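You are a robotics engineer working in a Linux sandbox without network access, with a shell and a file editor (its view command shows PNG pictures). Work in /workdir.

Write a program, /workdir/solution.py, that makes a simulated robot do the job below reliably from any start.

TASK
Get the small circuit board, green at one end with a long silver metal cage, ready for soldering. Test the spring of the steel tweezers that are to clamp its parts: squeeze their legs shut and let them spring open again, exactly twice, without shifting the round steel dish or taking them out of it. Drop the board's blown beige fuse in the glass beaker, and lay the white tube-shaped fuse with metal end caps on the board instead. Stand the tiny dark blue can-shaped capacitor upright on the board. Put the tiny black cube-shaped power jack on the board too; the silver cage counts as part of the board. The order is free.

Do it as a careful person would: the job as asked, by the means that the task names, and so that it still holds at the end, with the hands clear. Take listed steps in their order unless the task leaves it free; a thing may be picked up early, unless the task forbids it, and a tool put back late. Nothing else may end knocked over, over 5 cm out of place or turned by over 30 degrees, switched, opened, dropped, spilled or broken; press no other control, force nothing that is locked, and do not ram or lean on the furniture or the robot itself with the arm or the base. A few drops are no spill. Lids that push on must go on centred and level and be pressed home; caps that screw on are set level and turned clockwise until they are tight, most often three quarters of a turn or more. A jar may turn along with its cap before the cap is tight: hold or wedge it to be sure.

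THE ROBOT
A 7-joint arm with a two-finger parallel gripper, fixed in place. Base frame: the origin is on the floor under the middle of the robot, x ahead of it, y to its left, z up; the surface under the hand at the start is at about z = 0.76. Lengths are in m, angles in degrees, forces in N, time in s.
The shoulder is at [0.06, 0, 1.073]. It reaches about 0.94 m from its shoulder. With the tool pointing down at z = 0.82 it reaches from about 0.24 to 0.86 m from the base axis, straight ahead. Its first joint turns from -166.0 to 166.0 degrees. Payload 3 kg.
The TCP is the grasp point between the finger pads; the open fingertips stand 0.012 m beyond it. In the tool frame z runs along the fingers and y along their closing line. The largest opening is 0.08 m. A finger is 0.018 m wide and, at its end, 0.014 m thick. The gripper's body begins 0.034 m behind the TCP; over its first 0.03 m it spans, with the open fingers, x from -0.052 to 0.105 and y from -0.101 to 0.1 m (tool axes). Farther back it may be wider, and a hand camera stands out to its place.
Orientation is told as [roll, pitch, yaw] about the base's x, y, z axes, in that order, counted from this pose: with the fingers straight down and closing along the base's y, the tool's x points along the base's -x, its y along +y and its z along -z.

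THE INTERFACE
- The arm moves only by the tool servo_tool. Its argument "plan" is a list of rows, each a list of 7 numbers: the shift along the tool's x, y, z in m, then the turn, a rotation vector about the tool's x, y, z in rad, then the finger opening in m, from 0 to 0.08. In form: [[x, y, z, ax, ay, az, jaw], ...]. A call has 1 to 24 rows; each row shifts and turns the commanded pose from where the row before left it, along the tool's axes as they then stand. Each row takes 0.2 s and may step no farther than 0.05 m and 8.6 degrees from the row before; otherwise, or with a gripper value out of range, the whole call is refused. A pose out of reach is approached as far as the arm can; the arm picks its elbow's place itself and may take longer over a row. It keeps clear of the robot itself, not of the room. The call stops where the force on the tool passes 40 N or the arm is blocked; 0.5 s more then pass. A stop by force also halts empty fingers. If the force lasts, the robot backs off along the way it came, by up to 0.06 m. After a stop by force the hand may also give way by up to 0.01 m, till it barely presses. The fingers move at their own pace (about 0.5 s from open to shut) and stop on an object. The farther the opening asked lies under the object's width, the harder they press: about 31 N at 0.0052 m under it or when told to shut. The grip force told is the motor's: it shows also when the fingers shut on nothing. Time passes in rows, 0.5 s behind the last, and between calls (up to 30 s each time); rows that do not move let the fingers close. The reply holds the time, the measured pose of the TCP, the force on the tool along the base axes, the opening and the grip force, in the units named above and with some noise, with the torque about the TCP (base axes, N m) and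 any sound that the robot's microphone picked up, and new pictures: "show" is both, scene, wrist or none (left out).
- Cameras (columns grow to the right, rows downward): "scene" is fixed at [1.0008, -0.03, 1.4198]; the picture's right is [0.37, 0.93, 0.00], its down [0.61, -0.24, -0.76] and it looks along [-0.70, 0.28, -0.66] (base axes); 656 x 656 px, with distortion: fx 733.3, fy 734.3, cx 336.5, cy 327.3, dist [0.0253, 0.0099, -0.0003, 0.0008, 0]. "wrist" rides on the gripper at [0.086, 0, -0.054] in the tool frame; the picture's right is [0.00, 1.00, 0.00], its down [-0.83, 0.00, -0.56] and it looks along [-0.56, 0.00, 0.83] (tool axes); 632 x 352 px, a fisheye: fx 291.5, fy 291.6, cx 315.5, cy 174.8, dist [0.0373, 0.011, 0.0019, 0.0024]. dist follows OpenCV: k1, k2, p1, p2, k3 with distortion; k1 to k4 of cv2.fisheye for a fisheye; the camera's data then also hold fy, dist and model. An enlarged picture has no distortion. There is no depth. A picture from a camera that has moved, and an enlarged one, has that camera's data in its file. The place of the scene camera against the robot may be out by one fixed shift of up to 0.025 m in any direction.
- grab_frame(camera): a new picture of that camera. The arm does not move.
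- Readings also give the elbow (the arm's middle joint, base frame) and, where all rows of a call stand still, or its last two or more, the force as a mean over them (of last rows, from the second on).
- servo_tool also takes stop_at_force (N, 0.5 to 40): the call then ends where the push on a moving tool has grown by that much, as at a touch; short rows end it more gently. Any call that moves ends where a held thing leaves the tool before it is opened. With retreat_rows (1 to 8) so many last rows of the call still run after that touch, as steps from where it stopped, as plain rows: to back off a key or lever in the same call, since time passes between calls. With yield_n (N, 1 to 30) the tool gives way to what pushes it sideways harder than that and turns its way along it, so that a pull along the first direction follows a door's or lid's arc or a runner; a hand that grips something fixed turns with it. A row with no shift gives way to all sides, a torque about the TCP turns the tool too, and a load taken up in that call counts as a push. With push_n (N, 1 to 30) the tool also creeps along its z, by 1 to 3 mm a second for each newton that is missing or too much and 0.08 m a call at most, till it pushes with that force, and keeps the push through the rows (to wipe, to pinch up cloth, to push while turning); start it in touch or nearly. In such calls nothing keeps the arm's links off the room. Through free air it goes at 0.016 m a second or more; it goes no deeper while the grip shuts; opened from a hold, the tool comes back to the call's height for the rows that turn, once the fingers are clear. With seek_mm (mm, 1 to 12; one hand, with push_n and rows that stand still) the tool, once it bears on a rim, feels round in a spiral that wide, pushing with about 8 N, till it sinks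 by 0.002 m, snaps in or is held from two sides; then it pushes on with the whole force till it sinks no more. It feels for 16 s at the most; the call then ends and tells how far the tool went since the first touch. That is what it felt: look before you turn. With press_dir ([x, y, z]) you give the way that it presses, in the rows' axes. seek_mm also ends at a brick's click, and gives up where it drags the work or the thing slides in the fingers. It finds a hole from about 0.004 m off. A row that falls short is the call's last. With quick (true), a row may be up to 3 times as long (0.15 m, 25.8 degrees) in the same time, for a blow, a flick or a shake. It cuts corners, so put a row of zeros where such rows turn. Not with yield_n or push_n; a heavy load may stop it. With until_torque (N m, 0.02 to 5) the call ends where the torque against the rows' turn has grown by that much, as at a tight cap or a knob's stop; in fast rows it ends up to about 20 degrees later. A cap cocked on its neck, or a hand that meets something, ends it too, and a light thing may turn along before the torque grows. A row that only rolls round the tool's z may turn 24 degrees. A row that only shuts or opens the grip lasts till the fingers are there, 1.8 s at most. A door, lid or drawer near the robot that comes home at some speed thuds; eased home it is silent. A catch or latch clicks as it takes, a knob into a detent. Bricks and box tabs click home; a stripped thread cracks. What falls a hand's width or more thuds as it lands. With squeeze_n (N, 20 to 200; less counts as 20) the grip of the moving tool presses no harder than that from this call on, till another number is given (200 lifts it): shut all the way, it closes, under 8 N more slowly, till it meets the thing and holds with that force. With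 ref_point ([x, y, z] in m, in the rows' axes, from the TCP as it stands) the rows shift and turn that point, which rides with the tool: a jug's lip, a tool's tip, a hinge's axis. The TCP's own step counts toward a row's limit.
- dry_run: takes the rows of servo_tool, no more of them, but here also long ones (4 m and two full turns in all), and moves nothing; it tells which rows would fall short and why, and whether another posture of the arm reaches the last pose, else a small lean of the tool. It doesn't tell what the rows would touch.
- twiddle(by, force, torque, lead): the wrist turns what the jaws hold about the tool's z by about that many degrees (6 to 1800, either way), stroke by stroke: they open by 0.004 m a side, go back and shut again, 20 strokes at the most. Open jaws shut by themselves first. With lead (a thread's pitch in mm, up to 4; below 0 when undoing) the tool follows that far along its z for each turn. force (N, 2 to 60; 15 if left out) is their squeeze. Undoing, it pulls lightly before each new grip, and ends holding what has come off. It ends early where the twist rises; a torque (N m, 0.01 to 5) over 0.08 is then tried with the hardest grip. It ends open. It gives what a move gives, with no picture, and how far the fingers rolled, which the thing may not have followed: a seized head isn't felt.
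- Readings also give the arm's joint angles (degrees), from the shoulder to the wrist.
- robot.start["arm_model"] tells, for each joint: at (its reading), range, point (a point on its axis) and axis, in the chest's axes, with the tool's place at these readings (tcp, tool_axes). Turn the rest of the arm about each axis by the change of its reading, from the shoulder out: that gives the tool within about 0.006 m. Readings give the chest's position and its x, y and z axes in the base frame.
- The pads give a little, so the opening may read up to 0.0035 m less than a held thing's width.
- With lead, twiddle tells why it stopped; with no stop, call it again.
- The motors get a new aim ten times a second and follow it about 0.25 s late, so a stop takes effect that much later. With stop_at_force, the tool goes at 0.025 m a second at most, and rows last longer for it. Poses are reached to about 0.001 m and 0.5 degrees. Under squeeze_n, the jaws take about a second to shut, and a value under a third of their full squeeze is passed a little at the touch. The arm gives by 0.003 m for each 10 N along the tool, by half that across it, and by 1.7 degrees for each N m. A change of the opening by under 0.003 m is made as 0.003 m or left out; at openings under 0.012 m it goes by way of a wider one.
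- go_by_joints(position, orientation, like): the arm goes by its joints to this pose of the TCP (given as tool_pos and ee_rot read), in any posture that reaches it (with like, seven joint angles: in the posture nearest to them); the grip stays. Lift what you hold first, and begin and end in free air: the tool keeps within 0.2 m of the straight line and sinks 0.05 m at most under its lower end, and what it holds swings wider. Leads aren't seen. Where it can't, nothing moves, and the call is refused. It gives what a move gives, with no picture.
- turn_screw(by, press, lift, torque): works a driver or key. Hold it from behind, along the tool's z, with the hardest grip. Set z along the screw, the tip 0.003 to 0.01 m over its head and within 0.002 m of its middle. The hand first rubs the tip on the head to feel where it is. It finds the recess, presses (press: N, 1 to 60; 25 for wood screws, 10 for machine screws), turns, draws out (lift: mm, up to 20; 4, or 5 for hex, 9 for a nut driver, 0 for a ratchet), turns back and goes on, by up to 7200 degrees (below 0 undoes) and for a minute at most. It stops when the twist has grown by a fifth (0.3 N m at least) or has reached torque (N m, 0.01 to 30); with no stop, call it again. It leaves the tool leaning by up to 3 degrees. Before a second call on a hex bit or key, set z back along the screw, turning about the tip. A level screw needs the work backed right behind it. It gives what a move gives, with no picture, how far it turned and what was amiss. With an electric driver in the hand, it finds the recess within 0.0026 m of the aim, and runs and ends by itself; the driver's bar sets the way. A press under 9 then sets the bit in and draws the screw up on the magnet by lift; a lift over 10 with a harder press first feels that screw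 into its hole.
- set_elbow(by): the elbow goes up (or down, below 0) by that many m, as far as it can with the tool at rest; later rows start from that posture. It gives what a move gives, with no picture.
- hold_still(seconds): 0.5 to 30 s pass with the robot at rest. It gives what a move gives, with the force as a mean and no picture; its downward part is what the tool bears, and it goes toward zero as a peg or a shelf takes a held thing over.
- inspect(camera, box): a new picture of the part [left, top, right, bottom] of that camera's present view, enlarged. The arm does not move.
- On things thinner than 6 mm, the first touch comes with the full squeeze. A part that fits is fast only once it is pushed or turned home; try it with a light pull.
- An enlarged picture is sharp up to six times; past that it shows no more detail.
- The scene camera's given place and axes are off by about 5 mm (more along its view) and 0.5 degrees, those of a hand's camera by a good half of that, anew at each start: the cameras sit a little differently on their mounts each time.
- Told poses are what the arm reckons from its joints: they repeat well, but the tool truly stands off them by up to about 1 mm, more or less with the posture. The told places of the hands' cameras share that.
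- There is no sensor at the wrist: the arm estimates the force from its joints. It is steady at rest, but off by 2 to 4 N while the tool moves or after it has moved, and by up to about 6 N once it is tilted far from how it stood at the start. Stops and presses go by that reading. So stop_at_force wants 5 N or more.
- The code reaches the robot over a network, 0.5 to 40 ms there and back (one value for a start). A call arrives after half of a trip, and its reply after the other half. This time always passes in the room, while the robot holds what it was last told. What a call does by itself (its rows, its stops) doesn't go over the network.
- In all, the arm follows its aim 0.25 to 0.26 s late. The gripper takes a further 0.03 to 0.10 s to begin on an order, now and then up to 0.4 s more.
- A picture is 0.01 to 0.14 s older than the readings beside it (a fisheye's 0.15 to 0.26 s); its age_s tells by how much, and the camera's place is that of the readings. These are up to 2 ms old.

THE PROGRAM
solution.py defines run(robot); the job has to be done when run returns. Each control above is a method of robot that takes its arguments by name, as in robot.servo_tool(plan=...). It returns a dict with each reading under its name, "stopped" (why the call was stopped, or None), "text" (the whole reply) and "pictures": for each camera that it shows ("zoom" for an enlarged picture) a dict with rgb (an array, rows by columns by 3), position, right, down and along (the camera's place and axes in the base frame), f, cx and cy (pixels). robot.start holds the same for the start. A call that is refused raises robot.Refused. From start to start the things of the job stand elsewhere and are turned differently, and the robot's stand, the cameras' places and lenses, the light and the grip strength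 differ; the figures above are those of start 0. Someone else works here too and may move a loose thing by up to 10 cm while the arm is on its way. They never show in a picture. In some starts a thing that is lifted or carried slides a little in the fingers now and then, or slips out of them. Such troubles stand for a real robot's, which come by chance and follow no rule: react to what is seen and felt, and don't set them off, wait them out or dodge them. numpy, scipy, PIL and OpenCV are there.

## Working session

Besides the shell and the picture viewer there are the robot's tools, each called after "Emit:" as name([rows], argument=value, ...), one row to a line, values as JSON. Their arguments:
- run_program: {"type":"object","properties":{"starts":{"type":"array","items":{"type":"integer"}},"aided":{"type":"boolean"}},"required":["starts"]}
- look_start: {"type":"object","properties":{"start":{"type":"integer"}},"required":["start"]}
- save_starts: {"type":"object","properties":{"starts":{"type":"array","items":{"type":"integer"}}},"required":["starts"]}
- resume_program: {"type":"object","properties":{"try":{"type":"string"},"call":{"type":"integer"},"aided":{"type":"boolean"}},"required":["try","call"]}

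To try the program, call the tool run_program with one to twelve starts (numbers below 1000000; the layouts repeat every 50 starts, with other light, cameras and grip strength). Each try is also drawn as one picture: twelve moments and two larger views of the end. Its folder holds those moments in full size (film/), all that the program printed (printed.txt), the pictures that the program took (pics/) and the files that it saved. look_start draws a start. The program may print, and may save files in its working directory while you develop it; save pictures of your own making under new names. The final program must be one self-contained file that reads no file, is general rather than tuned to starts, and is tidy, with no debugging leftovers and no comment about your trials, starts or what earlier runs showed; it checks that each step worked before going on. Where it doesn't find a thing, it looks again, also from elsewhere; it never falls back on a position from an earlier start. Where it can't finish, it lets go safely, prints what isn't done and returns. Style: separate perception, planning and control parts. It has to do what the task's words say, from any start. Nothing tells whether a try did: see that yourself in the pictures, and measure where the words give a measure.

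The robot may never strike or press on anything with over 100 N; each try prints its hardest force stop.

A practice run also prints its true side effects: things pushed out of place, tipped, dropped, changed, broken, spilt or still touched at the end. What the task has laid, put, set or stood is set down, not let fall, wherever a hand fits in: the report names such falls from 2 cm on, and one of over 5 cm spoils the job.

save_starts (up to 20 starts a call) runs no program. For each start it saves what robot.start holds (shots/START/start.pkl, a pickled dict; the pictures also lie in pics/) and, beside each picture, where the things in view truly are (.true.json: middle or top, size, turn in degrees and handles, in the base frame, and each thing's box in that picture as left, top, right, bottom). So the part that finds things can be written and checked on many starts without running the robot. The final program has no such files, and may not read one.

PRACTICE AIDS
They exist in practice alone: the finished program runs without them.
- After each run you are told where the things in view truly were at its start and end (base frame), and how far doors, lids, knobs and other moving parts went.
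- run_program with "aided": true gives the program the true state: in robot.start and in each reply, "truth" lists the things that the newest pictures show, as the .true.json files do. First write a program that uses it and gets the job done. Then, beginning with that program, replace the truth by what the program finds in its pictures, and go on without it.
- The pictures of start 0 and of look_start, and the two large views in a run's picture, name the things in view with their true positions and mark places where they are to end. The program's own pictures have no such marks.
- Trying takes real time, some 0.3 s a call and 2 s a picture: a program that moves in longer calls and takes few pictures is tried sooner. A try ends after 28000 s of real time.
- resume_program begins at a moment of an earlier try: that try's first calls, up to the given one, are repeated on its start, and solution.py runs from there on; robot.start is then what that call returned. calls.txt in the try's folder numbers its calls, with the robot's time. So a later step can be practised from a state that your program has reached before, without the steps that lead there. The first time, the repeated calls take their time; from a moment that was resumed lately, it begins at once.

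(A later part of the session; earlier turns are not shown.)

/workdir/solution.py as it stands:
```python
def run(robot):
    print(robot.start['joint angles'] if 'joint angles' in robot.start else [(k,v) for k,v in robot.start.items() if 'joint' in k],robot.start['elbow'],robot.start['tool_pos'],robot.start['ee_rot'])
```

```bash
cd /workdir; cat src/p2_planning.py src/p3_control.py
```

```text
# ----------------------------------------------------------------------------------------------
# Planning: the things of the job and what is known of them
# ----------------------------------------------------------------------------------------------

@dataclass(frozen=True)
class Grip:
    """A way to hold a thing: the closing line's angle in its frame, and its width along that line.

    Jaws that close up to `slack` degrees off that line turn the thing into it. They close
    `offset` from its middle, along its x.
    """
    angle: float
    width: float
    slack: float
    cost: float = 0.0
    offset: float = 0.0


@dataclass(frozen=True)
class Thing:
    """A thing of the job. `rim` is the outline of its top, in the frame of its shape.

    A fit counts from the score `sure` on. A part is held with the fingertips `tip_lift` above its
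    foot, and belongs at `spot` along the board. `beige` tells the two fuses apart.
    """
    name: str
    shape: Shape = field(compare=False)
    rim: Edge = field(compare=False)
    sure: float
    grips: tuple = ()
    tip_lift: float = 0.0
    spot: float = 0.0
    beige: bool = None


FUSE_RIM = dark_patch(-16, -3.2, 16, 3.2, z=3.2)
FUSE_GRIPS = (Grip(90, FUSE_WIDTH, 45), Grip(0, FUSE_LENGTH, 8, cost=3.0),
              *(Grip(90, FUSE_WIDTH, 40, cost=abs(offset) * 250, offset=offset)
                for offset in (-0.013, -0.007, 0.007, 0.013)))

THE_BOARD = Thing("board", BOARD, dark_patch(-61, -23, 15, 15, pitch=3), 0.5)
THE_DISH = Thing("dish", DISH, circle(75, count=120), 0.5)
THE_TWEEZERS = Thing("tweezers", TWEEZERS, line((-66, 0), (47, 0)), 0.5)
THE_BEAKER = Thing("beaker", BEAKER, circle(26, count=48), 0.6)
OLD_FUSE = Thing("beige fuse", FUSE, FUSE_RIM, 0.58, FUSE_GRIPS, 0.001, beige=True)
NEW_FUSE = Thing("white fuse", FUSE, FUSE_RIM, 0.6, FUSE_GRIPS, 0.001, -0.022, beige=False)
THE_JACK = Thing("power jack", JACK, dark_patch(-5.6, -7.1, 5.6, 7.1), 0.68,
                 (Grip(0, 0.011, 30), Grip(90, 0.014, 25, cost=0.2)), 0.003, -0.05)
THE_CAPACITOR = Thing("capacitor", CAPACITOR, circle(5, z=5), 0.6, (Grip(0, 0.01, 180),), 0.006, 0.005)

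CAGE_Z = BENCH_Z + BOARD.height
DISH_FLOOR_Z = BENCH_Z + 0.015
BEAKER_FLOOR_Z = BENCH_Z + 0.009


def home_of(part):
    return THE_BEAKER if part is OLD_FUSE else THE_BOARD


class Bench:
    """Where the job's things were last seen, and points on the tops of all other things."""

    def __init__(self):
        self.seen = {}
        self.clutter = np.empty((0, 3))

    def rim(self, thing):
        sighting = self.seen[thing]
        return sighting.pos + thing.rim.points @ turn_z(sighting.yaw).T

    def covers(self, thing, points, margin=0.0):
        """Which of the points lie over the thing."""
        if thing not in self.seen:
            return np.zeros(np.shape(points)[:-1], bool)
        local = (points - self.seen[thing].pos) @ turn_z(self.seen[thing].yaw)
        beyond = (local[..., None, :] - thing.rim.points) * thing.rim.normals
        return beyond.sum(axis=-1).max(axis=-1) < margin

    def note(self, thing, sighting, clutter):
        self.seen[thing] = sighting
        outdated = (gap_xy(self.clutter, sighting.pos) < 0.06) & (self.clutter[:, 2] < BENCH_Z + 0.03)
        self.clutter = thinned(np.vstack([self.clutter[~outdated], clutter]), 0.003)
        for known in self.seen:
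            if known is not THE_TWEEZERS:
                own = self.covers(known, self.clutter, 0.008) & (self.clutter[:, 2] < self.seen[known].pos[2] + 0.02)
                self.clutter = self.clutter[~own]

    def support_z(self, point):
        """The height of what a part at this point rests on."""
        if self.covers(THE_BEAKER, point):
            return BEAKER_FLOOR_Z
        if self.covers(THE_DISH, point):
            return DISH_FLOOR_Z
        return CAGE_Z if self.covers(THE_BOARD, point) else BENCH_Z

    def obstacles(self, *but):
        return np.vstack([self.clutter] + [self.rim(thing) for thing in self.seen if thing not in but])


# ----------------------------------------------------------------------------------------------
# Planning: where the hand can go
# ----------------------------------------------------------------------------------------------

TIP_LENGTH, FINGER_HALF_BREADTH = 0.012, 0.009
TURN_RANGE = (-105, 195)
LEANS = (0, 10, 20, 25, -10, -20, -30, -40)
SAFE_Z = 0.97
TURNING_RADIUS = 0.68

# The hand as boxes in the tool frame: low corner, high corner, and the room wanted around it.
HAND = [((-0.022, -0.102, -0.055), (0.022, 0.102, -0.034), 0.016),
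        ((-0.031, -0.102, -0.10), (0.031, 0.102, -0.055), 0.016),
        ((-0.052, -0.017, -0.077), (-0.028, 0.017, -0.04), 0.016),
        ((0.03, -0.016, -0.075), (0.105, 0.016, -0.038), 0.012),
        ((-0.045, -0.045, -0.21), (0.045, 0.045, -0.10), 0.016),
        ((-0.065, -0.065, -0.35), (0.065, 0.065, -0.21), 0.016)]


def finger_boxes(opening):
    half, boxes = opening / 2, []
    for thickness, top, bottom in ((0.014, -0.007, TIP_LENGTH), (0.026, -0.034, -0.007)):
        boxes += [((-FINGER_HALF_BREADTH, side, top), (FINGER_HALF_BREADTH, side + thickness, bottom), 0.006)
                  for side in (half, -half - thickness)]
    return boxes


def tip_drop(lean):
    """How far the lowest corner of the fingertips lies under the TCP."""
    return TIP_LENGTH * np.cos(np.radians(lean)) + 0.007 * abs(np.sin(np.radians(lean)))


def in_reach(pose, limit=0.705):
    along = pose.axes[:, 2]
    wrist = pose.pos - 0.207 * along - SHOULDER
    stretch = np.hypot(wrist @ along, np.linalg.norm(wrist - (wrist @ along) * along) - 0.088)
    return stretch < limit and gap_xy(pose.pos, SHOULDER) > 0.21


def columns(tops, middle, radius=0.22):
    """Points that fill the space from the bench up to the tops near a place."""
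    tops = thinned(tops[gap_xy(tops, middle) < radius], 0.004)
    layers = [tops[tops[:, 2] - drop > BENCH_Z] - up(drop) for drop in np.arange(0, 0.3, 0.012)]
    return np.vstack(layers)


def crowding(pose, boxes, solid):
    """A cost that is 0 with room to spare, 9 at a touch, and more where the hand would overlap."""
    if len(solid) < 2:
        return 0.0
    local, cost = ((solid - pose.pos) @ pose.axes).astype(np.float32), 0.0
    for low, high, room in boxes:
        beyond = np.maximum(np.subtract(low, local, dtype=np.float32), np.subtract(local, high, dtype=np.float32))
        beyond = beyond[beyond.max(axis=1) < room]
        if len(beyond) > 1:
            gaps = np.linalg.norm(np.maximum(beyond, 0), axis=1) + np.minimum(beyond.max(axis=1), 0)
            cost = max(cost, (3 * max(1 - np.partition(gaps, 1)[1] / room, 0)) ** 2)
    return cost


@dataclass(frozen=True)
class Move:
    """A pose to work at, and the opening that the jaws need there."""
    pose: Pose
    opening: float
    cost: float = 0.0
    grip: Grip = None
    load: tuple = ()

    def backed_off(self, distance):
        return self.pose.shifted(up(0.01) - distance * self.pose.axes[:, 2])


@dataclass(frozen=True)
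class Hold:
    """A part in the hand: the move that took it, and its foot's place and turn in the hand's level frame."""
    part: Thing
    grasp: Move
    foot: np.ndarray
    turn: float

    @classmethod
    def taken(cls, part, sighting, grasp):
        ahead = -grasp.grip.offset * np.sign(heading(sighting.yaw) @ heading(grasp.pose.yaw))
        return cls(part, grasp, np.array([ahead, 0.0, sighting.foot_z - grasp.pose.pos[2]]), 90 - grasp.grip.angle)

    @property
    def release_opening(self):
        return self.grasp.grip.width + 0.01

    def pose_over(self, point, yaw, lean):
        """The pose that puts the part's foot at the point."""
        return Pose(point - turn_z(yaw) @ self.foot, yaw, lean)

    def sighting_at(self, pose):
        pos = pose.pos + turn_z(pose.yaw) @ self.foot + up(self.part.shape.height)
        return Sighting(self.part.shape, pos, pose.yaw + self.turn)

    def box(self):
        """The part as a box in the tool frame."""
        half_x, half_y = abs(self.part.rim.points @ turn_z(-self.turn)).max(axis=0)[:2]
        return (-half_x - self.foot[0], -half_y, 0.0), (half_x - self.foot[0], half_y, -self.foot[2]), 0.005


def best_moves(moves, obstacles, count=6):
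    """The cheapest of the moves once reach and crowding are counted in."""
    moves = sorted((move for move in moves if in_reach(move.pose) and in_reach(move.backed_off(0.1), 0.71)),
                   key=lambda move: move.cost)
    solid, best = columns(obstacles, moves[0].pose.pos) if moves else None, []
    for move in moves:
        if len(best) == count and move.cost >= best[-1].cost:
            break
        boxes = HAND + finger_boxes(move.opening) + list(move.load)
        cost = move.cost + crowding(move.pose, boxes, solid) + crowding(move.backed_off(0.1), boxes, solid) / 2
        best = sorted(best + [replace(move, cost=cost)], key=lambda move: move.cost)[:count]
    return [move for move in best if move.cost < 25]


def hand_yaws(point, yaw, step):
    """The hand's yaws over a point, `step` apart and in line with yaw, each with a small cost."""
    turns = np.arange(-360, 360, step) + wrap(yaw - azimuth(point), step)
    return [(azimuth(point) + turn, abs(turn) / 200) for turn in turns if TURN_RANGE[0] <= turn <= TURN_RANGE[1]]


def plan_grasps(part, bench):
    sighting, moves = bench.seen[part], []
    for grip, (yaw, turn_cost) in product(part.grips, hand_yaws(sighting.pos, sighting.yaw, 5)):
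        skew = abs(wrap(yaw + 90 - sighting.yaw - grip.angle, 180)) if part.shape.period else 0.0
        if skew > grip.slack:
            continue
        middle = sighting.point(grip.offset)
        rim = (bench.rim(part) - middle) @ turn_z(yaw)
        span = 2 * abs(rim[abs(rim[:, 0]) < FINGER_HALF_BREADTH + 0.003, 1]).max()
        for lean, (room, room_cost) in product(LEANS, ((0.014, 0.0), (0.009, 1.0))):
            pos = at_height(middle, sighting.foot_z + part.tip_lift + tip_drop(lean))
            cost = grip.cost + turn_cost + room_cost + skew / 30 + (skew / 25) ** 2 + (lean / 20) ** 2
            moves.append(Move(Pose(pos, yaw, lean), span + room, cost, grip))
    beneath = [thing for thing in (THE_BOARD,) if bench.covers(thing, sighting.pos)]
    return best_moves(moves, bench.obstacles(part, *beneath))


def plan_placings(hold, bench):
    """Ways to set the held part on the cage, near its spot and clear of the other parts."""
    board, part, moves = bench.seen[THE_BOARD], hold.part, []
    for x, y in product(part.spot + np.arange(-16, 17) * 0.004, (-0.003, -0.011, 0.005)):
        foot = board.point(x, y)
        for yaw, turn_cost in hand_yaws(foot, board.yaw, 15):
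            rim = foot + part.rim.points[::3] @ turn_z(yaw + hold.turn).T
            if bench.covers(THE_BOARD, rim, -0.003).all():
                across = abs(wrap(yaw + hold.turn * (part.shape is FUSE) - board.yaw, 180))
                cost = turn_cost + across / 45 + np.hypot(x - part.spot, 2 * y + 0.006) / 0.008
                moves.append(Move(hold.pose_over(foot, yaw, hold.grasp.pose.lean), hold.release_opening, cost,
                                  load=(hold.box(),)))
    return best_moves(moves, bench.obstacles(part, THE_BOARD))


def plan_drops(hold, bench):
    """Ways to hold the part just over the beaker's mouth."""
    beaker = bench.seen[THE_BEAKER]
    moves = [Move(hold.pose_over(beaker.pos, yaw, lean).raised_to(beaker.pos[2] + 0.005 + tip_drop(lean)),
                  hold.release_opening, turn_cost + (lean / 20) ** 2)
             for (yaw, turn_cost), lean in product(hand_yaws(beaker.pos, 0.0, 15), LEANS)]
    return best_moves(moves, bench.obstacles(THE_BEAKER))


def plan_squeezes(bench):
    """Ways to stand with one finger on each side of the tweezers, where their legs will meet."""
    tweezers = bench.seen[THE_TWEEZERS]
    moves = [Move(Pose(at_height(tweezers.pos, DISH_FLOOR_Z + 0.0015 + tip_drop(lean)), yaw, lean), 0.03,
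                  turn_cost + (lean / 10) ** 2)
             for (yaw, turn_cost), lean in product(hand_yaws(tweezers.pos, tweezers.yaw, 180), (0, 10, -10))]
    return best_moves(moves, bench.obstacles(THE_TWEEZERS, THE_DISH))


def carried_along(move, before, after):
    """The move, shifted and turned as its thing was between two sightings."""
    turn = after.yaw - before.yaw
    pos = after.pos + turn_z(turn) @ (move.pose.pos - before.pos)
    return replace(move, pose=Pose(pos, move.pose.yaw + turn, move.pose.lean))


def route(start, goal, z):
    """Waypoints from start up to z, round the base where there is room to turn, and down to goal."""
    ends = [pose.raised_to(max(z, pose.pos[2])) for pose in (start, goal)]
    if gap_xy(start.pos, goal.pos) < 0.1 and abs(goal.yaw - start.yaw) < 20:
        return [*ends, goal]
    polar = np.array([[min(np.hypot(*pose.pos[:2]), TURNING_RADIUS), azimuth(pose.pos), pose.pos[2],
                       pose.yaw, pose.lean] for pose in ends])
    count = 2 + int(max(abs(polar[1, 1] - polar[0, 1]) / 15, abs(goal.yaw - start.yaw) / 60))
    arc = [Pose(radius * heading(angle) + up(height), yaw, lean)
           for radius, angle, height, yaw, lean in np.linspace(*polar, count)]
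    return [ends[0], *arc, ends[1], goal]


def carrying_route(start, goal, obstacles):
    """The lowest route on which the hand and its load pass well clear of all that is known."""
    boxes = HAND + [((-0.03, -0.04, -0.034), (0.03, 0.04, 0.022), 0.012)]
    for z in np.arange(BENCH_Z + 0.1, SAFE_Z, 0.04):
        waypoints = route(start, goal, z)
        poses = [pose for a, b in zip(waypoints, waypoints[1:-1]) for pose in a.steps_to(b, 0.03, 15.0)]
        high = obstacles[obstacles[:, 2] > z - 0.06]
        if all(crowding(pose, boxes, columns(high, pose.pos)) < 3 for pose in poses):
            return waypoints
    return route(start, goal, SAFE_Z)


def camera_pose(eye, yaw):
    return Pose(eye - Pose(eye, yaw).axes @ CAMERA_AT, yaw)


def look_pose(target, height, slant=20, turn=0, limit=0.67):
    """A pose in reach from which the camera looks down on the target, at about that slant."""
    yaw = azimuth(target) + turn
    for slant in sorted(range(8, 50, 2), key=lambda other: abs(other - slant)):
        pose = camera_pose(at_height(target, BENCH_Z + height) - heading(yaw) * height * np.tan(np.radians(slant)), yaw)
        if in_reach(pose, limit) and np.hypot(*pose.pos[:2]) > 0.32:
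            break
    return pose


def scan_poses(target, turn=0):
    first = look_pose(target, 0.36, turn=turn)
    return [first.shifted(turn_z(first.yaw) @ [ahead, left, 0.0])
            for ahead, left in ((0, 0), (-0.04, 0.02), (0.02, 0.04), (0.012, -0.045))]


def survey_poses(middle, second_round):
    """Poses from which the camera sees all of the bench. The second round looks closer, from elsewhere."""
    if second_round:
        rings = ((0.42, 1.12, range(-60, 61, 24), 90), (0.62, 1.12, range(56, -57, -16), 90),
                 (0.66, 1.12, range(-49, 50, 14), 0))
    else:
        rings = ((0.28, 1.17, (-48, -16, 16, 48), 0), (0.58, 1.17, (48, 24, 0, -24, -48), 0))
    return [camera_pose(heading(middle + angle) * radius + up(z), middle + angle + turn)
            for radius, z, angles, turn in rings for angle in angles]


# ----------------------------------------------------------------------------------------------
# Control
# ----------------------------------------------------------------------------------------------

STILL_ROWS = 4


class Setback(Exception):
    """A step did not go as planned, and may be tried again."""


class Arm:
    """Moves the hand. Each move starts from the measured pose, so that errors do not add up."""

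    ROWS_PER_CALL = 24

    def __init__(self, robot):
        self.robot = robot
        self.reading = robot.start
        self.jaw = float(min(robot.start["opening"], MAX_OPENING))
        self.pose = Pose(np.zeros(3), 0.0)
        self._take_measured_pose()

    @property
    def pos(self):
        return np.array(self.reading["tool_pos"], float)

    @property
    def axes(self):
        turned = Rotation.from_euler("xyz", self.reading["ee_rot"], degrees=True).as_matrix()
        return turned @ np.diag([-1.0, 1.0, -1.0])

    @property
    def opening(self):
        return self.reading["opening"]

    def _take_measured_pose(self):
        axes = self.axes
        yaw = self.pose.yaw + wrap(azimuth(axes[:, 1]) - 90 - self.pose.yaw)
        lean = np.degrees(np.arctan2(axes[:, 2] @ heading(yaw), -axes[2, 2]))
        self.pose = Pose(self.pos, yaw, float(lean))
        self._told_axes = axes

    def _rows(self, poses):
        rows, pos, axes = [], self.pose.pos, self._told_axes
        for pose in poses:
            turn = Rotation.from_matrix(axes.T @ pose.axes).as_rotvec()
            rows.append([*map(float, axes.T @ (pose.pos - pos)), *map(float, turn), self.jaw])
            pos, axes = pose.pos, pose.axes
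        return rows

    def can_reach(self, *goals):
        poses, last = [], self.pose
        for goal in goals:
            poses += last.steps_to(goal, step=0.3, turn=60.0)
            last = goal
        try:
            return "fall short" not in self.robot.dry_run(plan=self._rows(poses))["text"]
        except self.robot.Refused:
            return False

    def move(self, *goals, step=0.04, settle=0, **options):
        """Goes through the goals in straight lines. Tells whether it got to the last."""
        poses, last = [], self.pose
        for goal in goals:
            poses += last.steps_to(goal, step)
            last = goal
        poses += [last] * settle
        arrived = True
        for first in range(0, len(poses), self.ROWS_PER_CALL):
            part = poses[first:first + self.ROWS_PER_CALL]
            self.reading = self.robot.servo_tool(plan=self._rows(part), **options)
            self.pose, self._told_axes = part[-1], part[-1].axes
            arrived = not (self.reading["stopped"] or "out of reach" in self.reading["text"]
                           or np.linalg.norm(self.pos - self.pose.pos) > 0.012)
            if not arrived:
                break
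        self._take_measured_pose()
        return arrived

    def go(self, *goals, **options):
        if not self.move(*goals, **options):
            raise Setback(self.reading["stopped"] or "the arm fell short of its goal")

    def feel_to(self, pose):
        """Goes to the pose slowly, and stops at a touch. Tells whether it got there."""
        return self.move(pose, step=0.005, settle=2, stop_at_force=8)

    def lower_onto(self, pose):
        """Goes down to the pose, or as far as a light touch. Gives the height that is left."""
        self.move(pose, step=0.002, stop_at_force=6)
        return self.pos[2] - pose.pos[2]

    def set_jaws(self, opening, **options):
        self.jaw = float(np.clip(opening, 0.0, MAX_OPENING))
        self.reading = self.robot.servo_tool(plan=[[0.0] * 6 + [self.jaw]], **options)
        if self.reading["stopped"]:
            self._take_measured_pose()
        return self.opening


class Eye:
    """Takes pictures with the hand's camera."""

    def __init__(self, robot, arm):
        self.robot = robot
        self.arm = arm
        self.mount = np.zeros(6)
        self.lens = View(robot.start["pictures"]["wrist"])
        self.axes_in_tool = self.lens.axes @ arm.axes

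    def overview(self):
        """An enlarged picture of the part of the view that is free of the fingers."""
        middle, side = self.lens.centre[0], 0.7 * self.lens.size[1]
        return self.enlarge([middle - side / 2, 0, middle + side / 2, side])

    def frame(self):
        return View(self.robot.grab_frame(camera="wrist")["pictures"]["wrist"], self.mount)

    def enlarge(self, box):
        reply = self.robot.inspect(camera="wrist", box=[int(round(side)) for side in box])
        return View(reply["pictures"]["zoom"], self.mount)

    def close_up(self, point, radius):
        """An enlarged picture of all that lies within radius of the point."""
        in_tool = (point - self.arm.pos) @ self.arm.axes - CAMERA_AT
        middle = self.lens.project_local(self.axes_in_tool @ in_tool)
        half = self.lens.focal[0] * np.arctan(radius / np.linalg.norm(in_tool))
        half = np.clip(half, 40, self.lens.size[1] / 2)
        middle = np.clip(middle, half, self.lens.size - half)
        return self.enlarge([*(middle - half), *(middle + half)])
```

```bash
cd /workdir; cat src/p4_job.py src/dev_tail.py; cat build.sh edit.py
```

```text
# ----------------------------------------------------------------------------------------------
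# The job: looking for things
# ----------------------------------------------------------------------------------------------

class Scout:
    """Moves the camera about to find the things, and notes them on the bench."""

    def __init__(self, arm, eye, bench, middle):
        self.arm, self.eye, self.bench, self.middle = arm, eye, bench, middle
        self.beige_from = None
        self.overviews = []

    def stand_at(self, pose):
        """Takes the camera to the pose, or as near to it as the arm reaches."""
        arm = self.arm
        if not arm.move(*route(arm.pose, pose, min(pose.pos[2], SAFE_Z)), settle=STILL_ROWS):
            if arm.reading["stopped"]:
                raise Setback(arm.reading["stopped"])
            arm.move(settle=STILL_ROWS)

    def survey(self, second_round=False):
        self.overviews = []
        for pose in survey_poses(self.middle, second_round):
            self.stand_at(pose)
            self.overviews.append(self.eye.overview())

    def learn_camera_and_light(self):
        """Measures the camera's mount, and the colour of the cage's grey, on the board."""
        arm, eye, views, finger_views = self.arm, self.eye, [], []
        board = self.find(THE_BOARD)
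        target = board.point(-0.02)
        arm.set_jaws(FINGERTIPS_OPENING)
        for turn, height, slant in ((0, 0.34, 14), (-80, 0.24, 34), (0, 0.24, 16), (90, 0.30, 26), (170, 0.24, 14)):
            self.stand_at(look_pose(target, height, slant, turn, 0.69))
            views.append(eye.close_up(target, 0.06))
            if height < 0.32:
                tips = Sighting(FINGERTIPS, arm.pos + TIP_LENGTH * arm.axes[:, 2], arm.pose.yaw)
                finger_views.append((tips, eye.close_up(tips.pos, 0.027)))
        arm.set_jaws(MAX_OPENING)
        mount = calibrate(board, views, finger_views)
        if mount is None:
            raise Setback("the views of the board do not agree")
        eye.mount = mount
        views = [view.remounted(mount) for view in views]
        self.beige_from = 0.04 + np.median([warmth(CAGE_GREY, follow(board, view), view) for view in views])

    def is_like(self, thing, sighting, view):
        """Whether a fit of the thing's shape can be this thing, by its place and colour."""
        if thing.grips and any(self.bench.covers(other, sighting.pos) for other in self.bench.seen
                               if other.grips and other.shape is not thing.shape):
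            return False
        return thing.beige is None or thing.beige == (warmth(FUSE.plain, sighting, view) > self.beige_from)

    def recognise(self, thing, views, near, within):
        """The best sighting of the thing around a point that all the views bear out."""
        if thing is THE_TWEEZERS:
            levels = {DISH_FLOOR_Z}
        elif thing.grips:
            levels = {self.bench.support_z(near + within * heading(angle) * share)
                      for angle, share in product(range(0, 360, 30), (0, 0.5, 1))}
        else:
            levels = {BENCH_Z}
        fits = [fit for view, level in product(views[:2], levels)
                for fit in locate(thing.shape, view, near, within, level)
                if (len(levels) == 1 or self.bench.support_z(fit.pos) == level) and self.is_like(thing, fit, view)]
        fits = distinct(sorted(fits, key=lambda fit: -fit.score), 0.003)[:4]
        return max((confirm(fit, views) for fit in fits), key=lambda fit: fit.score,
                   default=Sighting(thing.shape, near))

    def scan(self, thing, near, turn=0):
        """Looks closely at a place from four sides. Notes the thing and its neighbours if it is there."""
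        close_ups, frames = [], []
        for pose in scan_poses(near, turn):
            self.stand_at(pose)
            close_ups.append(self.eye.close_up(near, 0.1))
            if len(close_ups) == 2 and self.recognise(thing, close_ups, near, 0.025).score < thing.sure - 0.12:
                return None
            frames.append(self.eye.frame())
        sighting = self.recognise(thing, close_ups, near, 0.025)
        if sighting.score < thing.sure:
            return None
        for close_up, frame in zip(close_ups, frames):
            fit = follow(sighting, close_up)
            if gap_xy(fit.pos, sighting.pos) < 0.002:
                close_up.pos, frame.pos = (view.pos + sighting.pos - fit.pos for view in (close_up, frame))
        self.bench.note(thing, sighting, obstacles_around(sighting.pos, close_ups, frames))
        return sighting

    def hints(self, thing, views):
        """The places where the views may show the thing, the likeliest first."""
        fits = [fit for view in (view.remounted(self.eye.mount) for view in views)
                for fit in locate_anywhere(thing.shape, view)
                if 0.28 < np.hypot(*fit.pos[:2]) < 0.97 and self.is_like(thing, fit, view)]
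        fits.sort(key=lambda fit: -fit.score * fit.calm)
        return [fit.pos for fit in distinct(fits, 0.02) if fit.score * fit.calm > 0.25]

    def look_around(self, point):
        views = []
        for height, slant in ((0.41, 14), (0.33, 26)):
            self.stand_at(look_pose(point, height, slant))
            views.append(self.eye.close_up(point, 0.16))
        return views

    def find(self, thing, near=None):
        """Looks at the given place, then around it, then all over the bench, then again from elsewhere."""
        if near is None and thing in self.bench.seen:
            near = self.bench.seen[thing].pos
        self.bench.seen.pop(thing, None)
        for place, turn in self.places_to_look(thing, near):
            sighting = self.scan(thing, place, turn)
            if sighting:
                return sighting
        raise NotFound(f"the {thing.name} is nowhere to be seen")

    def places_to_look(self, thing, near):
        if near is None:
            hints = self.hints(thing, self.overviews)
            yield from ((place, 0) for place in hints[:3])
            near = hints[0] if hints else None
        else:
            yield near, 0
        if near is not None:
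            yield from ((place, 0) for place in self.hints(thing, self.look_around(near))[:3])
        for second_round in (False, True):
            self.survey(second_round)
            for place in self.hints(thing, self.overviews)[:4]:
                yield place, 70 if second_round else 0

    def glance(self, thing, share=0.8):
        """The thing as the camera sees it from where the hand is, or None if it has gone.

        Where the fingers hide some of it, a smaller share of the usual score will do.
        """
        before = self.bench.seen[thing]
        view = self.eye.close_up(before.point(-0.02 * (thing is THE_BOARD)), min(before.shape.radius + 0.025, 0.06))
        now = follow(before, view)
        if thing is THE_TWEEZERS:
            # Their long edges do not tell the place along them.
            now = replace(now, pos=now.point((before.pos - now.pos) @ heading(now.yaw)))
        if now.score < share * thing.sure or abs(now.yaw - before.yaw) > 12 or gap_xy(now.pos, before.pos) > 0.005:
            return None
        return now


def distinct(sightings, gap):
    kept = []
    for sighting in sightings:
        if all(gap_xy(sighting.pos, other.pos) > gap for other in kept):
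            kept.append(sighting)
    return kept


class NotFound(Exception):
    """A thing was looked for everywhere, in vain."""


# ----------------------------------------------------------------------------------------------
# The job: its steps
# ----------------------------------------------------------------------------------------------

class Job:
    ATTEMPTS = 5
    PARTS = (OLD_FUSE, NEW_FUSE, THE_JACK, THE_CAPACITOR)

    def __init__(self, robot):
        self.robot = robot
        self.arm = Arm(robot)
        self.bench = Bench()
        scene = View(robot.start["pictures"]["scene"])
        self.scout = Scout(self.arm, Eye(robot, self.arm), self.bench, azimuth(scene.on_plane(scene.centre, BENCH_Z)))
        self.hold = None
        self.squeezes = 0
        self.tweezers_sprang_back = False
        self.undone = list(self.PARTS)
        self.left_at = {}

    def run(self):
        """Does the job. Gives what is left undone."""
        if not self.attempt(self.get_bearings):
            return ["nothing is done, for the board was not found"]
        self.attempt(self.test_tweezers)
        for _ in range(3):
            moved = [part for part in self.undone if self.attempt(self.move_part, part)]
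            self.attempt(self.check_parts)
            if not moved or not self.undone:
                break
        self.attempt(self.withdraw)
        faults = [f"the {part.name} is not in place at the {home_of(part).name}" for part in self.undone]
        if self.squeezes != 2:
            faults.append(f"the tweezers were squeezed {self.squeezes} times, not twice")
        elif not self.tweezers_sprang_back:
            faults.append("the tweezers were not seen to lie open in their place")
        return faults

    def attempt(self, step, *arguments):
        for _ in range(self.ATTEMPTS):
            try:
                step(*arguments)
                return True
            except (Setback, NotFound, self.robot.Refused) as trouble:
                print(f"Trouble in {step.__name__}: {trouble}")
                self.recover()
                if isinstance(trouble, NotFound):
                    break
        return False

    def recover(self):
        """Gets the hand free and empty. What it holds goes back to where it was picked up."""
        arm, hold = self.arm, self.hold
        if hold and self.still_holds():
            self.back_out()
            if arm.move(*route(arm.pose, hold.grasp.backed_off(0.1), SAFE_Z)):
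                arm.feel_to(hold.grasp.backed_off(0.0))
                arm.lower_onto(hold.grasp.pose.shifted(up(-0.003)))
            arm.set_jaws(hold.grasp.opening)
        self.hold = None
        self.back_out()

    def back_out(self):
        pose = self.arm.pose
        if pose.pos[2] < SAFE_Z:
            clear = pose.shifted(up(0.003) - 0.05 * pose.axes[:, 2])
            self.arm.move(pose.shifted(up(0.003)), clear, clear.raised_to(max(clear.pos[2], SAFE_Z)), step=0.02)

    def withdraw(self):
        self.scout.stand_at(Pose(heading(azimuth(self.arm.pos)) * 0.42 + up(1.1), azimuth(self.arm.pos)))

    def get_bearings(self):
        self.arm.set_jaws(MAX_OPENING)
        self.scout.survey()
        self.scout.learn_camera_and_light()
        self.scout.find(THE_BOARD)

    def find(self, thing):
        if thing is THE_TWEEZERS:
            dish = self.scout.find(THE_DISH)
            if not any(self.scout.scan(THE_TWEEZERS, dish.pos, turn) for turn in (0, 70, -70)):
                raise Setback("the tweezers are not to be seen in the dish")
        elif thing is OLD_FUSE and thing not in self.bench.seen and thing not in self.left_at:
            self.scout.find(thing, self.bench.seen[THE_BOARD].point(-0.02))
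        else:
            self.scout.find(thing, self.left_at.pop(thing, None))

    def approach(self, thing, plan):
        """Brings the hand close over a thing, with more looks at it on the way. Gives the move to make there."""
        arm, scout, bench = self.arm, self.scout, self.bench
        doubted = None
        for _ in range(4):
            move = next((move for move in plan() if arm.can_reach(*self.way_to(move), move.pose)), None)
            if move is None:
                raise Setback(f"the hand has no free way to the {thing.name}")
            if not self.hold:
                arm.set_jaws(move.opening)
            arm.go(*self.way_to(move), settle=STILL_ROWS)
            trusted = doubted is not None and gap_xy(doubted.pos, bench.seen[thing].pos) < 0.002
            for distance in (0.045, 0.0):
                self.check_hold()
                now = scout.glance(thing) or (bench.seen[thing] if trusted else None)
                if now is None:
                    break
                move, bench.seen[thing] = carried_along(move, bench.seen[thing], now), now
                if not arm.feel_to(move.backed_off(distance)):
                    raise Setback(f"the hand met something on its way to the {thing.name}")
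            else:
                if not self.hold or trusted or scout.glance(thing, 0.4):
                    return move
            print(f"Lost sight of the {thing.name}; looking again.")
            doubted = bench.seen[thing]
            self.back_out()
            self.find(thing)
        raise Setback(f"the {thing.name} does not stay in sight")

    def way_to(self, move):
        if self.hold:
            return carrying_route(self.arm.pose, move.backed_off(0.1), self.bench.obstacles())
        return route(self.arm.pose, move.backed_off(0.1), SAFE_Z)

    def settle_at(self, pose):
        """Lowers the fingers the last bit, and makes sure that they stand on nothing."""
        if self.arm.lower_onto(pose) > 0.002:
            raise Setback("the fingers came down on something")
        if self.arm.reading["stopped"]:
            self.arm.go(self.arm.pose.shifted(up(0.0008)))

    def test_tweezers(self):
        arm = self.arm
        if self.squeezes == 2:
            return
        self.find(THE_TWEEZERS)
        move = self.approach(THE_TWEEZERS, lambda: plan_squeezes(self.bench))
        self.settle_at(move.pose)
        while self.squeezes < 2:
            between = arm.set_jaws(0.0)
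            shut = between < 0.003 and ("click" in arm.reading["text"] or between > 0.0008)
            self.squeezes += shut
            self.robot.hold_still(seconds=0.5)
            arm.set_jaws(move.opening)
            self.robot.hold_still(seconds=1.0)
            if not shut:
                raise Setback("the jaws did not shut the tweezers")
        arm.go(move.backed_off(0.0), move.backed_off(0.1), step=0.02, settle=STILL_ROWS)
        self.tweezers_sprang_back = self.scout.glance(THE_TWEEZERS) is not None

    def still_holds(self):
        return self.arm.opening > 0.002

    def check_hold(self):
        if self.hold and not self.still_holds():
            raise Setback(f"the {self.hold.part.name} has slipped out")

    def move_part(self, part):
        if home_of(part) not in self.bench.seen:
            self.find(home_of(part))
        self.find(part)
        self.pick_up(part)
        if part is OLD_FUSE:
            self.drop_in_beaker()
        else:
            self.set_on_board()

    def pick_up(self, part):
        arm = self.arm
        move = self.approach(part, lambda: plan_grasps(part, self.bench))
        self.settle_at(move.pose)
        if not -0.004 < arm.set_jaws(0.0) - move.grip.width < 0.003:
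            arm.set_jaws(move.opening)
            raise Setback(f"the jaws did not close on the {part.name}")
        self.hold = Hold.taken(part, self.bench.seen.pop(part), replace(move, pose=arm.pose))
        self.left_at[part] = move.pose.pos
        arm.go(move.backed_off(0.0), move.backed_off(0.05), step=0.015)
        self.check_hold()

    def let_go(self, move):
        self.check_hold()
        self.arm.set_jaws(move.opening)
        self.left_at[self.hold.part], self.hold = self.hold.sighting_at(move.pose).pos, None
        self.arm.go(move.backed_off(0.0), move.backed_off(0.02), step=0.008)
        self.arm.go(move.backed_off(0.1))

    def drop_in_beaker(self):
        move = self.approach(THE_BEAKER, lambda: plan_drops(self.hold, self.bench))
        self.settle_at(move.pose)
        self.let_go(move)

    def set_on_board(self):
        hold = self.hold
        move = self.approach(THE_BOARD, lambda: plan_placings(hold, self.bench))
        self.arm.lower_onto(move.pose.shifted(up(-0.003)))
        if self.arm.reading["stopped"]:
            self.arm.go(self.arm.pose.shifted(up(0.0003)))
        self.let_go(move)
        self.bench.seen[hold.part] = hold.sighting_at(move.pose)

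    def check_parts(self):
        """Looks which of the parts have not ended where they belong."""
        for home in (THE_BEAKER, THE_BOARD):
            self.find(home)
        self.undone = [part for part in self.PARTS if not self.is_in_place(part)]

    def is_in_place(self, part):
        home, views = home_of(part), []
        near = self.left_at.get(part) if home is THE_BOARD else self.bench.seen[home].pos
        if near is None:
            return False
        for turn, slant in ((0, 8), (70, 10)):
            self.scout.stand_at(look_pose(near, 0.27, slant, turn))
            views.append(self.scout.eye.close_up(near, 0.05))
        sighting = self.scout.recognise(part, views, near, 0.015)
        return sighting.score > 0.8 * part.sure and self.bench.covers(home, sighting.pos)


def run(robot):
    faults = Job(robot).run()
    print("Not done: " + "; ".join(faults) + "." if faults else "The board is ready for soldering.")


import time as _t, traceback as _tb, functools as _f
_LOG=open('log.txt','w');_R=[None,0]
def _fmt(x):
    if isinstance(x,Sighting): return 'S(%s yaw %.1f sc %.2f)'%(np.round(x.pos,4),x.yaw,x.score)
    if isinstance(x,Thing): return x.name
    if isinstance(x,Hold): return 'H(%s %s)'%(x.part.name,np.round(x.foot,4))
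    if isinstance(x,Move): return 'M(%s yaw %.0f lean %.0f open %.4f cost %.2f %s)'%(np.round(x.pose.pos,4),x.pose.yaw,x.pose.lean,x.opening,x.cost,x.grip.angle if x.grip else '')
    if isinstance(x,Pose): return 'P(%s %.0f %.0f)'%(np.round(x.pos,4),x.yaw,x.lean)
    if isinstance(x,np.ndarray): return str(np.round(x,4)) if x.size<8 else str(x.shape)
    if isinstance(x,(float,np.floating)): return '%.4f'%x
    if isinstance(x,(list,tuple)): return '['+', '.join(map(_fmt,x[:2]))+']'
    if isinstance(x,(View,Bench)) or callable(x): return '.'
    return str(x)
def _wrap(f,method=True):
    @_f.wraps(f)
    def g(*a,**k):
        try: r=f(*a,**k)
        except Exception as e:
            print(_R[1],f.__name__,'RAISED',repr(e),file=_LOG,flush=True);raise
        print(_R[1],f.__name__,*map(_fmt,a[method:]),'->',_fmt(r),file=_LOG,flush=True);return r
    return g
for _c,_ns in ((Scout,'scan hints'),(Job,'approach pick_up is_in_place recover'),(Arm,'set_jaws lower_onto')):
    for _n in _ns.split(): setattr(_c,_n,_wrap(getattr(_c,_n)))
for _n in [n for n in globals() if n.startswith('plan_')]+['calibrate']: globals()[_n]=_wrap(globals()[_n],False)
import pickle as _pk
def _dump(f):
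    @_f.wraps(f)
    def g(*a):
        b=a[-1];_pk.dump(dict(seen={t.name:(x.pos,x.yaw,x.score) for t,x in b.seen.items()},clutter=b.clutter.astype('f4'),args=[x.name if isinstance(x,Thing) else _fmt(x) for x in a[:-1]]),open('bench_%03d_%s.pkl'%(_R[1],f.__name__),'wb'));return f(*a)
    return g
for _n in [n for n in globals() if n.startswith('plan_')]: globals()[_n]=_dump(globals()[_n])
_cal=calibrate
def calibrate(board,views,fv):
    print('fingers',[(round(follow(*p,.01).score,2),np.round(((follow(*p,.01).pos-p[0].pos)@turn_z(p[0].yaw))[:2]*1e3,1).tolist()) for p in fv],file=_LOG);return _cal(board,views,fv)
_fol=follow
def follow(s,v,*a):
    r=_fol(s,v,*a)
    if _tb.extract_stack(limit=2)[0].name=='glance': print('   follow',_fmt(r),'d',np.round((r.pos-s.pos)[:2]*1e3,1),file=_LOG)
    return r
_rec=Scout.recognise
def _r(self,t,*a):
    r=_rec(self,t,*a)
    if r.score<t.sure+.05 or _tb.extract_stack(limit=2)[0].name=='is_in_place': print('   recognise',t.name,_fmt(r),file=_LOG)
    return r
Scout.recognise=_r
class _Spy:
    def __init__(s,r): s.r=r;s.start=r.start;s.Refused=r.Refused
    def __getattr__(s,n):
        def f(**k):
            _R[1]+=1;r=getattr(s.r,n)(**k)
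            if r.get('stopped') or 'heard' in r['text'] or 'fall short' in r['text'] or 'out of reach' in r['text']: print(_R[1],n,'!!',r.get('stopped'),r.get('tool_pos'),r.get('opening'),[l[:200] for l in r['text'].split('\n') if 'heard' in l or 'short' in l][:2],file=_LOG,flush=True)
            return r
        return f
_run=run
def run(robot):
    t=_t.time();_run(_Spy(robot));print('real',round(_t.time()-t),'cpu',round(_t.process_time()),'calls',_R[1],file=_LOG,flush=True)
#!/bin/bash
cd /workdir; cat src/p0_head.py src/p1_perception.py src/p2_planning.py src/p3_control.py src/p4_job.py > solution.py
[ "$1" = dev ] && cat src/dev_tail.py $2 >> solution.py
python -m py_compile solution.py && wc -l solution.py
def sub(f,a,b):
    f='/workdir/src/'+{0:'p0_head',1:'p1_perception',2:'p2_planning',3:'p3_control',4:'p4_job',5:'dev_tail'}[f]+'.py'
    s=open(f).read();assert s.count(a)==1,(f,a,s.count(a));open(f,'w').write(s.replace(a,b))
def between(f,a,b,new):
    f='/workdir/src/'+{0:'p0_head',1:'p1_perception',2:'p2_planning',3:'p3_control',4:'p4_job',5:'dev_tail'}[f]+'.py'
    s=open(f).read();assert s.count(a)==1,(f,a,s.count(a));i=s.index(a);j=s.index(b,i) if b else len(s);open(f,'w').write(s[:i]+new+s[j:])
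```

```bash
cd /workdir; cat ds.py stats.py t13.py shortlog.sh; ls runs | tail -40
```

```text
import pickle,cv2,numpy as np
exec(open('/workdir/src/p0_head.py').read())
exec(open('/workdir/src/p1_perception.py').read())
exec(open('/workdir/src/p2_planning.py').read())
from tools import tile
def data(s,run='007'):
    D=pickle.load(open(f'/workdir/runs/{run}_start{s}/data.pkl','rb'))
    for d in D:
        d['pic']['rgb']=cv2.imdecode(d['pic']['rgb'],1)
    return D
def show(name,im): cv2.imwrite(f'/workdir/v/{name}.png',im[...,::-1] if im.ndim==3 else im)
def ortho_dev(v,c,yaw,hx,hy,res):
    xs=np.arange(-hx,hx+1e-9,res);ys=np.arange(hy,-hy-1e-9,-res)
    P=c+xs[None,:,None]*heading(yaw)+ys[:,None,None]*heading(yaw+90)
    uv=v.project(P).astype(np.float32)
    return cv2.remap(v.rgb,uv[...,0],uv[...,1],cv2.INTER_CUBIC)
def mounts(): return pickle.load(open('/workdir/mounts.pkl','rb'))
def draw(v,x,r=None,size=300):
    P,_=x.outline(v);uv=v.project(P);c=v.project(x.pos);r=r or int(max(30,1.7*x.shape.radius/v.pixel_size(x.pos)))
    k=size/(2*r);A=np.array([[k,0,size/2-k*c[0]],[0,k,size/2-k*c[1]]]);im=cv2.warpAffine(v.rgb,A,(size,size),flags=cv2.INTER_CUBIC)
    for p in uv: cv2.circle(im,tuple(np.round((A@[*p,1])*16).astype(int)),16,(255,0,0),-1,cv2.LINE_AA,4)
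    cv2.putText(im,'%.2f'%x.score,(3,16),0,.55,(255,255,0),2)
    return im
import json,glob,os
def pic(run,name):
    d=json.load(open(f'/workdir/runs/{run}/pics/{name}.json'));d['rgb']=cv2.imread(f'/workdir/runs/{run}/pics/{name}.png')[...,::-1];return d
def names(run,kind='zoom'): return sorted([os.path.basename(f)[:-4] for f in glob.glob(f'/workdir/runs/{run}/pics/*_{kind}.png')],key=lambda n:int(n.split('_')[0]))
def best_fit(shape, view, near, within=0.02, foot_z=BENCH_Z):
    return next(iter(locate(shape, view, near, within, foot_z)), Sighting(shape, np.asarray(near)))
THINGS={t.name:t for t in (THE_BOARD,THE_DISH,THE_TWEEZERS,THE_BEAKER,OLD_FUSE,NEW_FUSE,THE_JACK,THE_CAPACITOR)}
def bench_of(f):
    d=pickle.load(open(f,'rb'));b=Bench();b.clutter=d['clutter'].astype(float)
    for n,(p,y,s) in d['seen'].items(): b.seen[THINGS[n]]=Sighting(THINGS[n].shape,p,y,s)
    return b,d['args']
def plot(b,c,half=.3,size=700,moves=()):
    im=np.full((size,size,3),255,np.uint8);k=size/2/half
    f=lambda p:(int(size/2-(p[1]-c[1])*k),int(size/2-(p[0]-c[0])*k))
    for p in b.clutter[np.argsort(b.clutter[:,2])]:
        col=cv2.applyColorMap(np.uint8([[np.clip(np.sqrt(max(p[2]-.76,0)/.2),0,1)*255]]),cv2.COLORMAP_JET)[0,0][::-1]
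        cv2.circle(im,f(p),2,tuple(map(int,col)),-1)
    for t in b.seen:
        for p in b.rim(t): cv2.circle(im,f(p),1,(0,0,0),-1)
    for m in moves:
        for lo,hi,_ in HAND[:4]+finger_boxes(m.opening):
            P=np.array(list(product(*zip(lo,hi))))@m.pose.axes.T+m.pose.pos
            cv2.polylines(im,[cv2.convexHull(np.array([f(p) for p in P]))],True,(255,0,255),1)
    return im
import re
def runinfo(run):
    L=open(f'/workdir/runs/{run}/log.txt').read();f=lambda s:np.array(s.split(),float)
    mount=f(re.search(r'calibrate .*-> \[(.*)\]',L)[1]);S={}
    for m in re.finditer(r'scan (.*?) \[.*S\(\[(.*?)\] yaw (\S+)',L): S.setdefault(m[1],[]).append(Sighting(THINGS[m[1]].shape,f(m[2]),float(m[3])))
    return mount,S
import sys,re,glob,collections,numpy as np
F=collections.defaultdict(list)
for f in sum([glob.glob(f'runs/{a}_start*/log.txt') for a in sys.argv[1:]],[]):
    buf=[];L=open(f).read().split('\n')
    for l in L:
        m=re.match(r'\s+follow .*sc ([\d.-]+)\) d \[\s*(\S+)\s+(\S+)\s*\]',l)
        if m: buf.append((float(m[1]),np.hypot(float(m[2]),float(m[3]))))
        m=re.match(r'\d+ approach (.*?) \. ->',l)
        if m:
            n=3 if m[1] in('board','beaker') else 2
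            for i,b in enumerate(buf[-n:]): F[m[1],i].append(b)
            buf=[]
        m=re.match(r'\d+ scan (.*?) \[.*sc ([\d.]+)',l)
        if m: F['scan '+m[1],0].append((float(m[2]),0))
        m=re.match(r'\s+recognise (.*?) S.*sc ([\d.]+)',l)
        if m: F['rec '+m[1],0].append((float(m[2]),0))
        m=re.match(r'\d+ plan_grasps (.*?) \. -> \[M.*?cost ([\d.]+)',l)
        if m: F['graspcost',0].append((float(m[2]),0))
    print(f.split('/')[1],[l for l in L if l.startswith('real')],sum('-> None' in l and ' scan ' in l for l in L),'failed scans',[l[8:] for l in L if l.startswith('fingers')][0])
for k in sorted(F):
    a=np.array(F[k]);print(k,len(a),'score low',np.sort(a[:,0])[:4],'max',a[:,0].max(),'shift max %.1f'%a[:,1].max())
from ds import *
import sys
run=sys.argv[1];c=np.array(eval(sys.argv[2]));shape=eval(sys.argv[3]);mount,S=runinfo(run);ims=[]
for n in names(run):
    v=View(pic(run,n),mount)
    if v.contains(v.project(c),30) and v.pos[2]>1 and (c-v.pos)@v.axes[2]>0 and len(ims)<8:
        L=locate(shape,v,c,.035);L=[x for x in L if gap_xy(x.pos,c)<.005] or [Sighting(shape,c)];x=L[0]
        print(n,v.pos.round(2),round(v.pixel_size(c)*1e3,2),round(x.score,2),round(x.calm,2));ims.append(draw(v,replace(x,shape=Shape(0,0,[circle(24,count=4)])),r=int(.04/v.pixel_size(c)),size=280))
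show('a',tile(ims,4))
grep -E "PICK|LOST|MOVED|^grip|stopped|touch" $1 | sed -E 's/\| t ([0-9.]+) (\[[^]]*\]) F \[[^]]*\]/t\1 \2/; s/stopped in (row [0-9]+): the force on the tool (changed|passed).*/\1 \2/' | cut -c1-150
005_start9
006_start100
006_start101
006_start13
006_start17
006_start50
006_start51
006_start57
006_start59
007_start10
007_start15
007_start2
007_start3
007_start4
007_start5
008_start0
008_start1
009_start0
009_start15
010_start0
011_start10
011_start13
011_start15
011_start2
011_start3
011_start4
012_start2
013_start2
014_start55
014_start56
014_start57
014_start58
014_start59
014_start61
014_start62
014_start64
014_start66
014_start67
014_start68
014_start69
```

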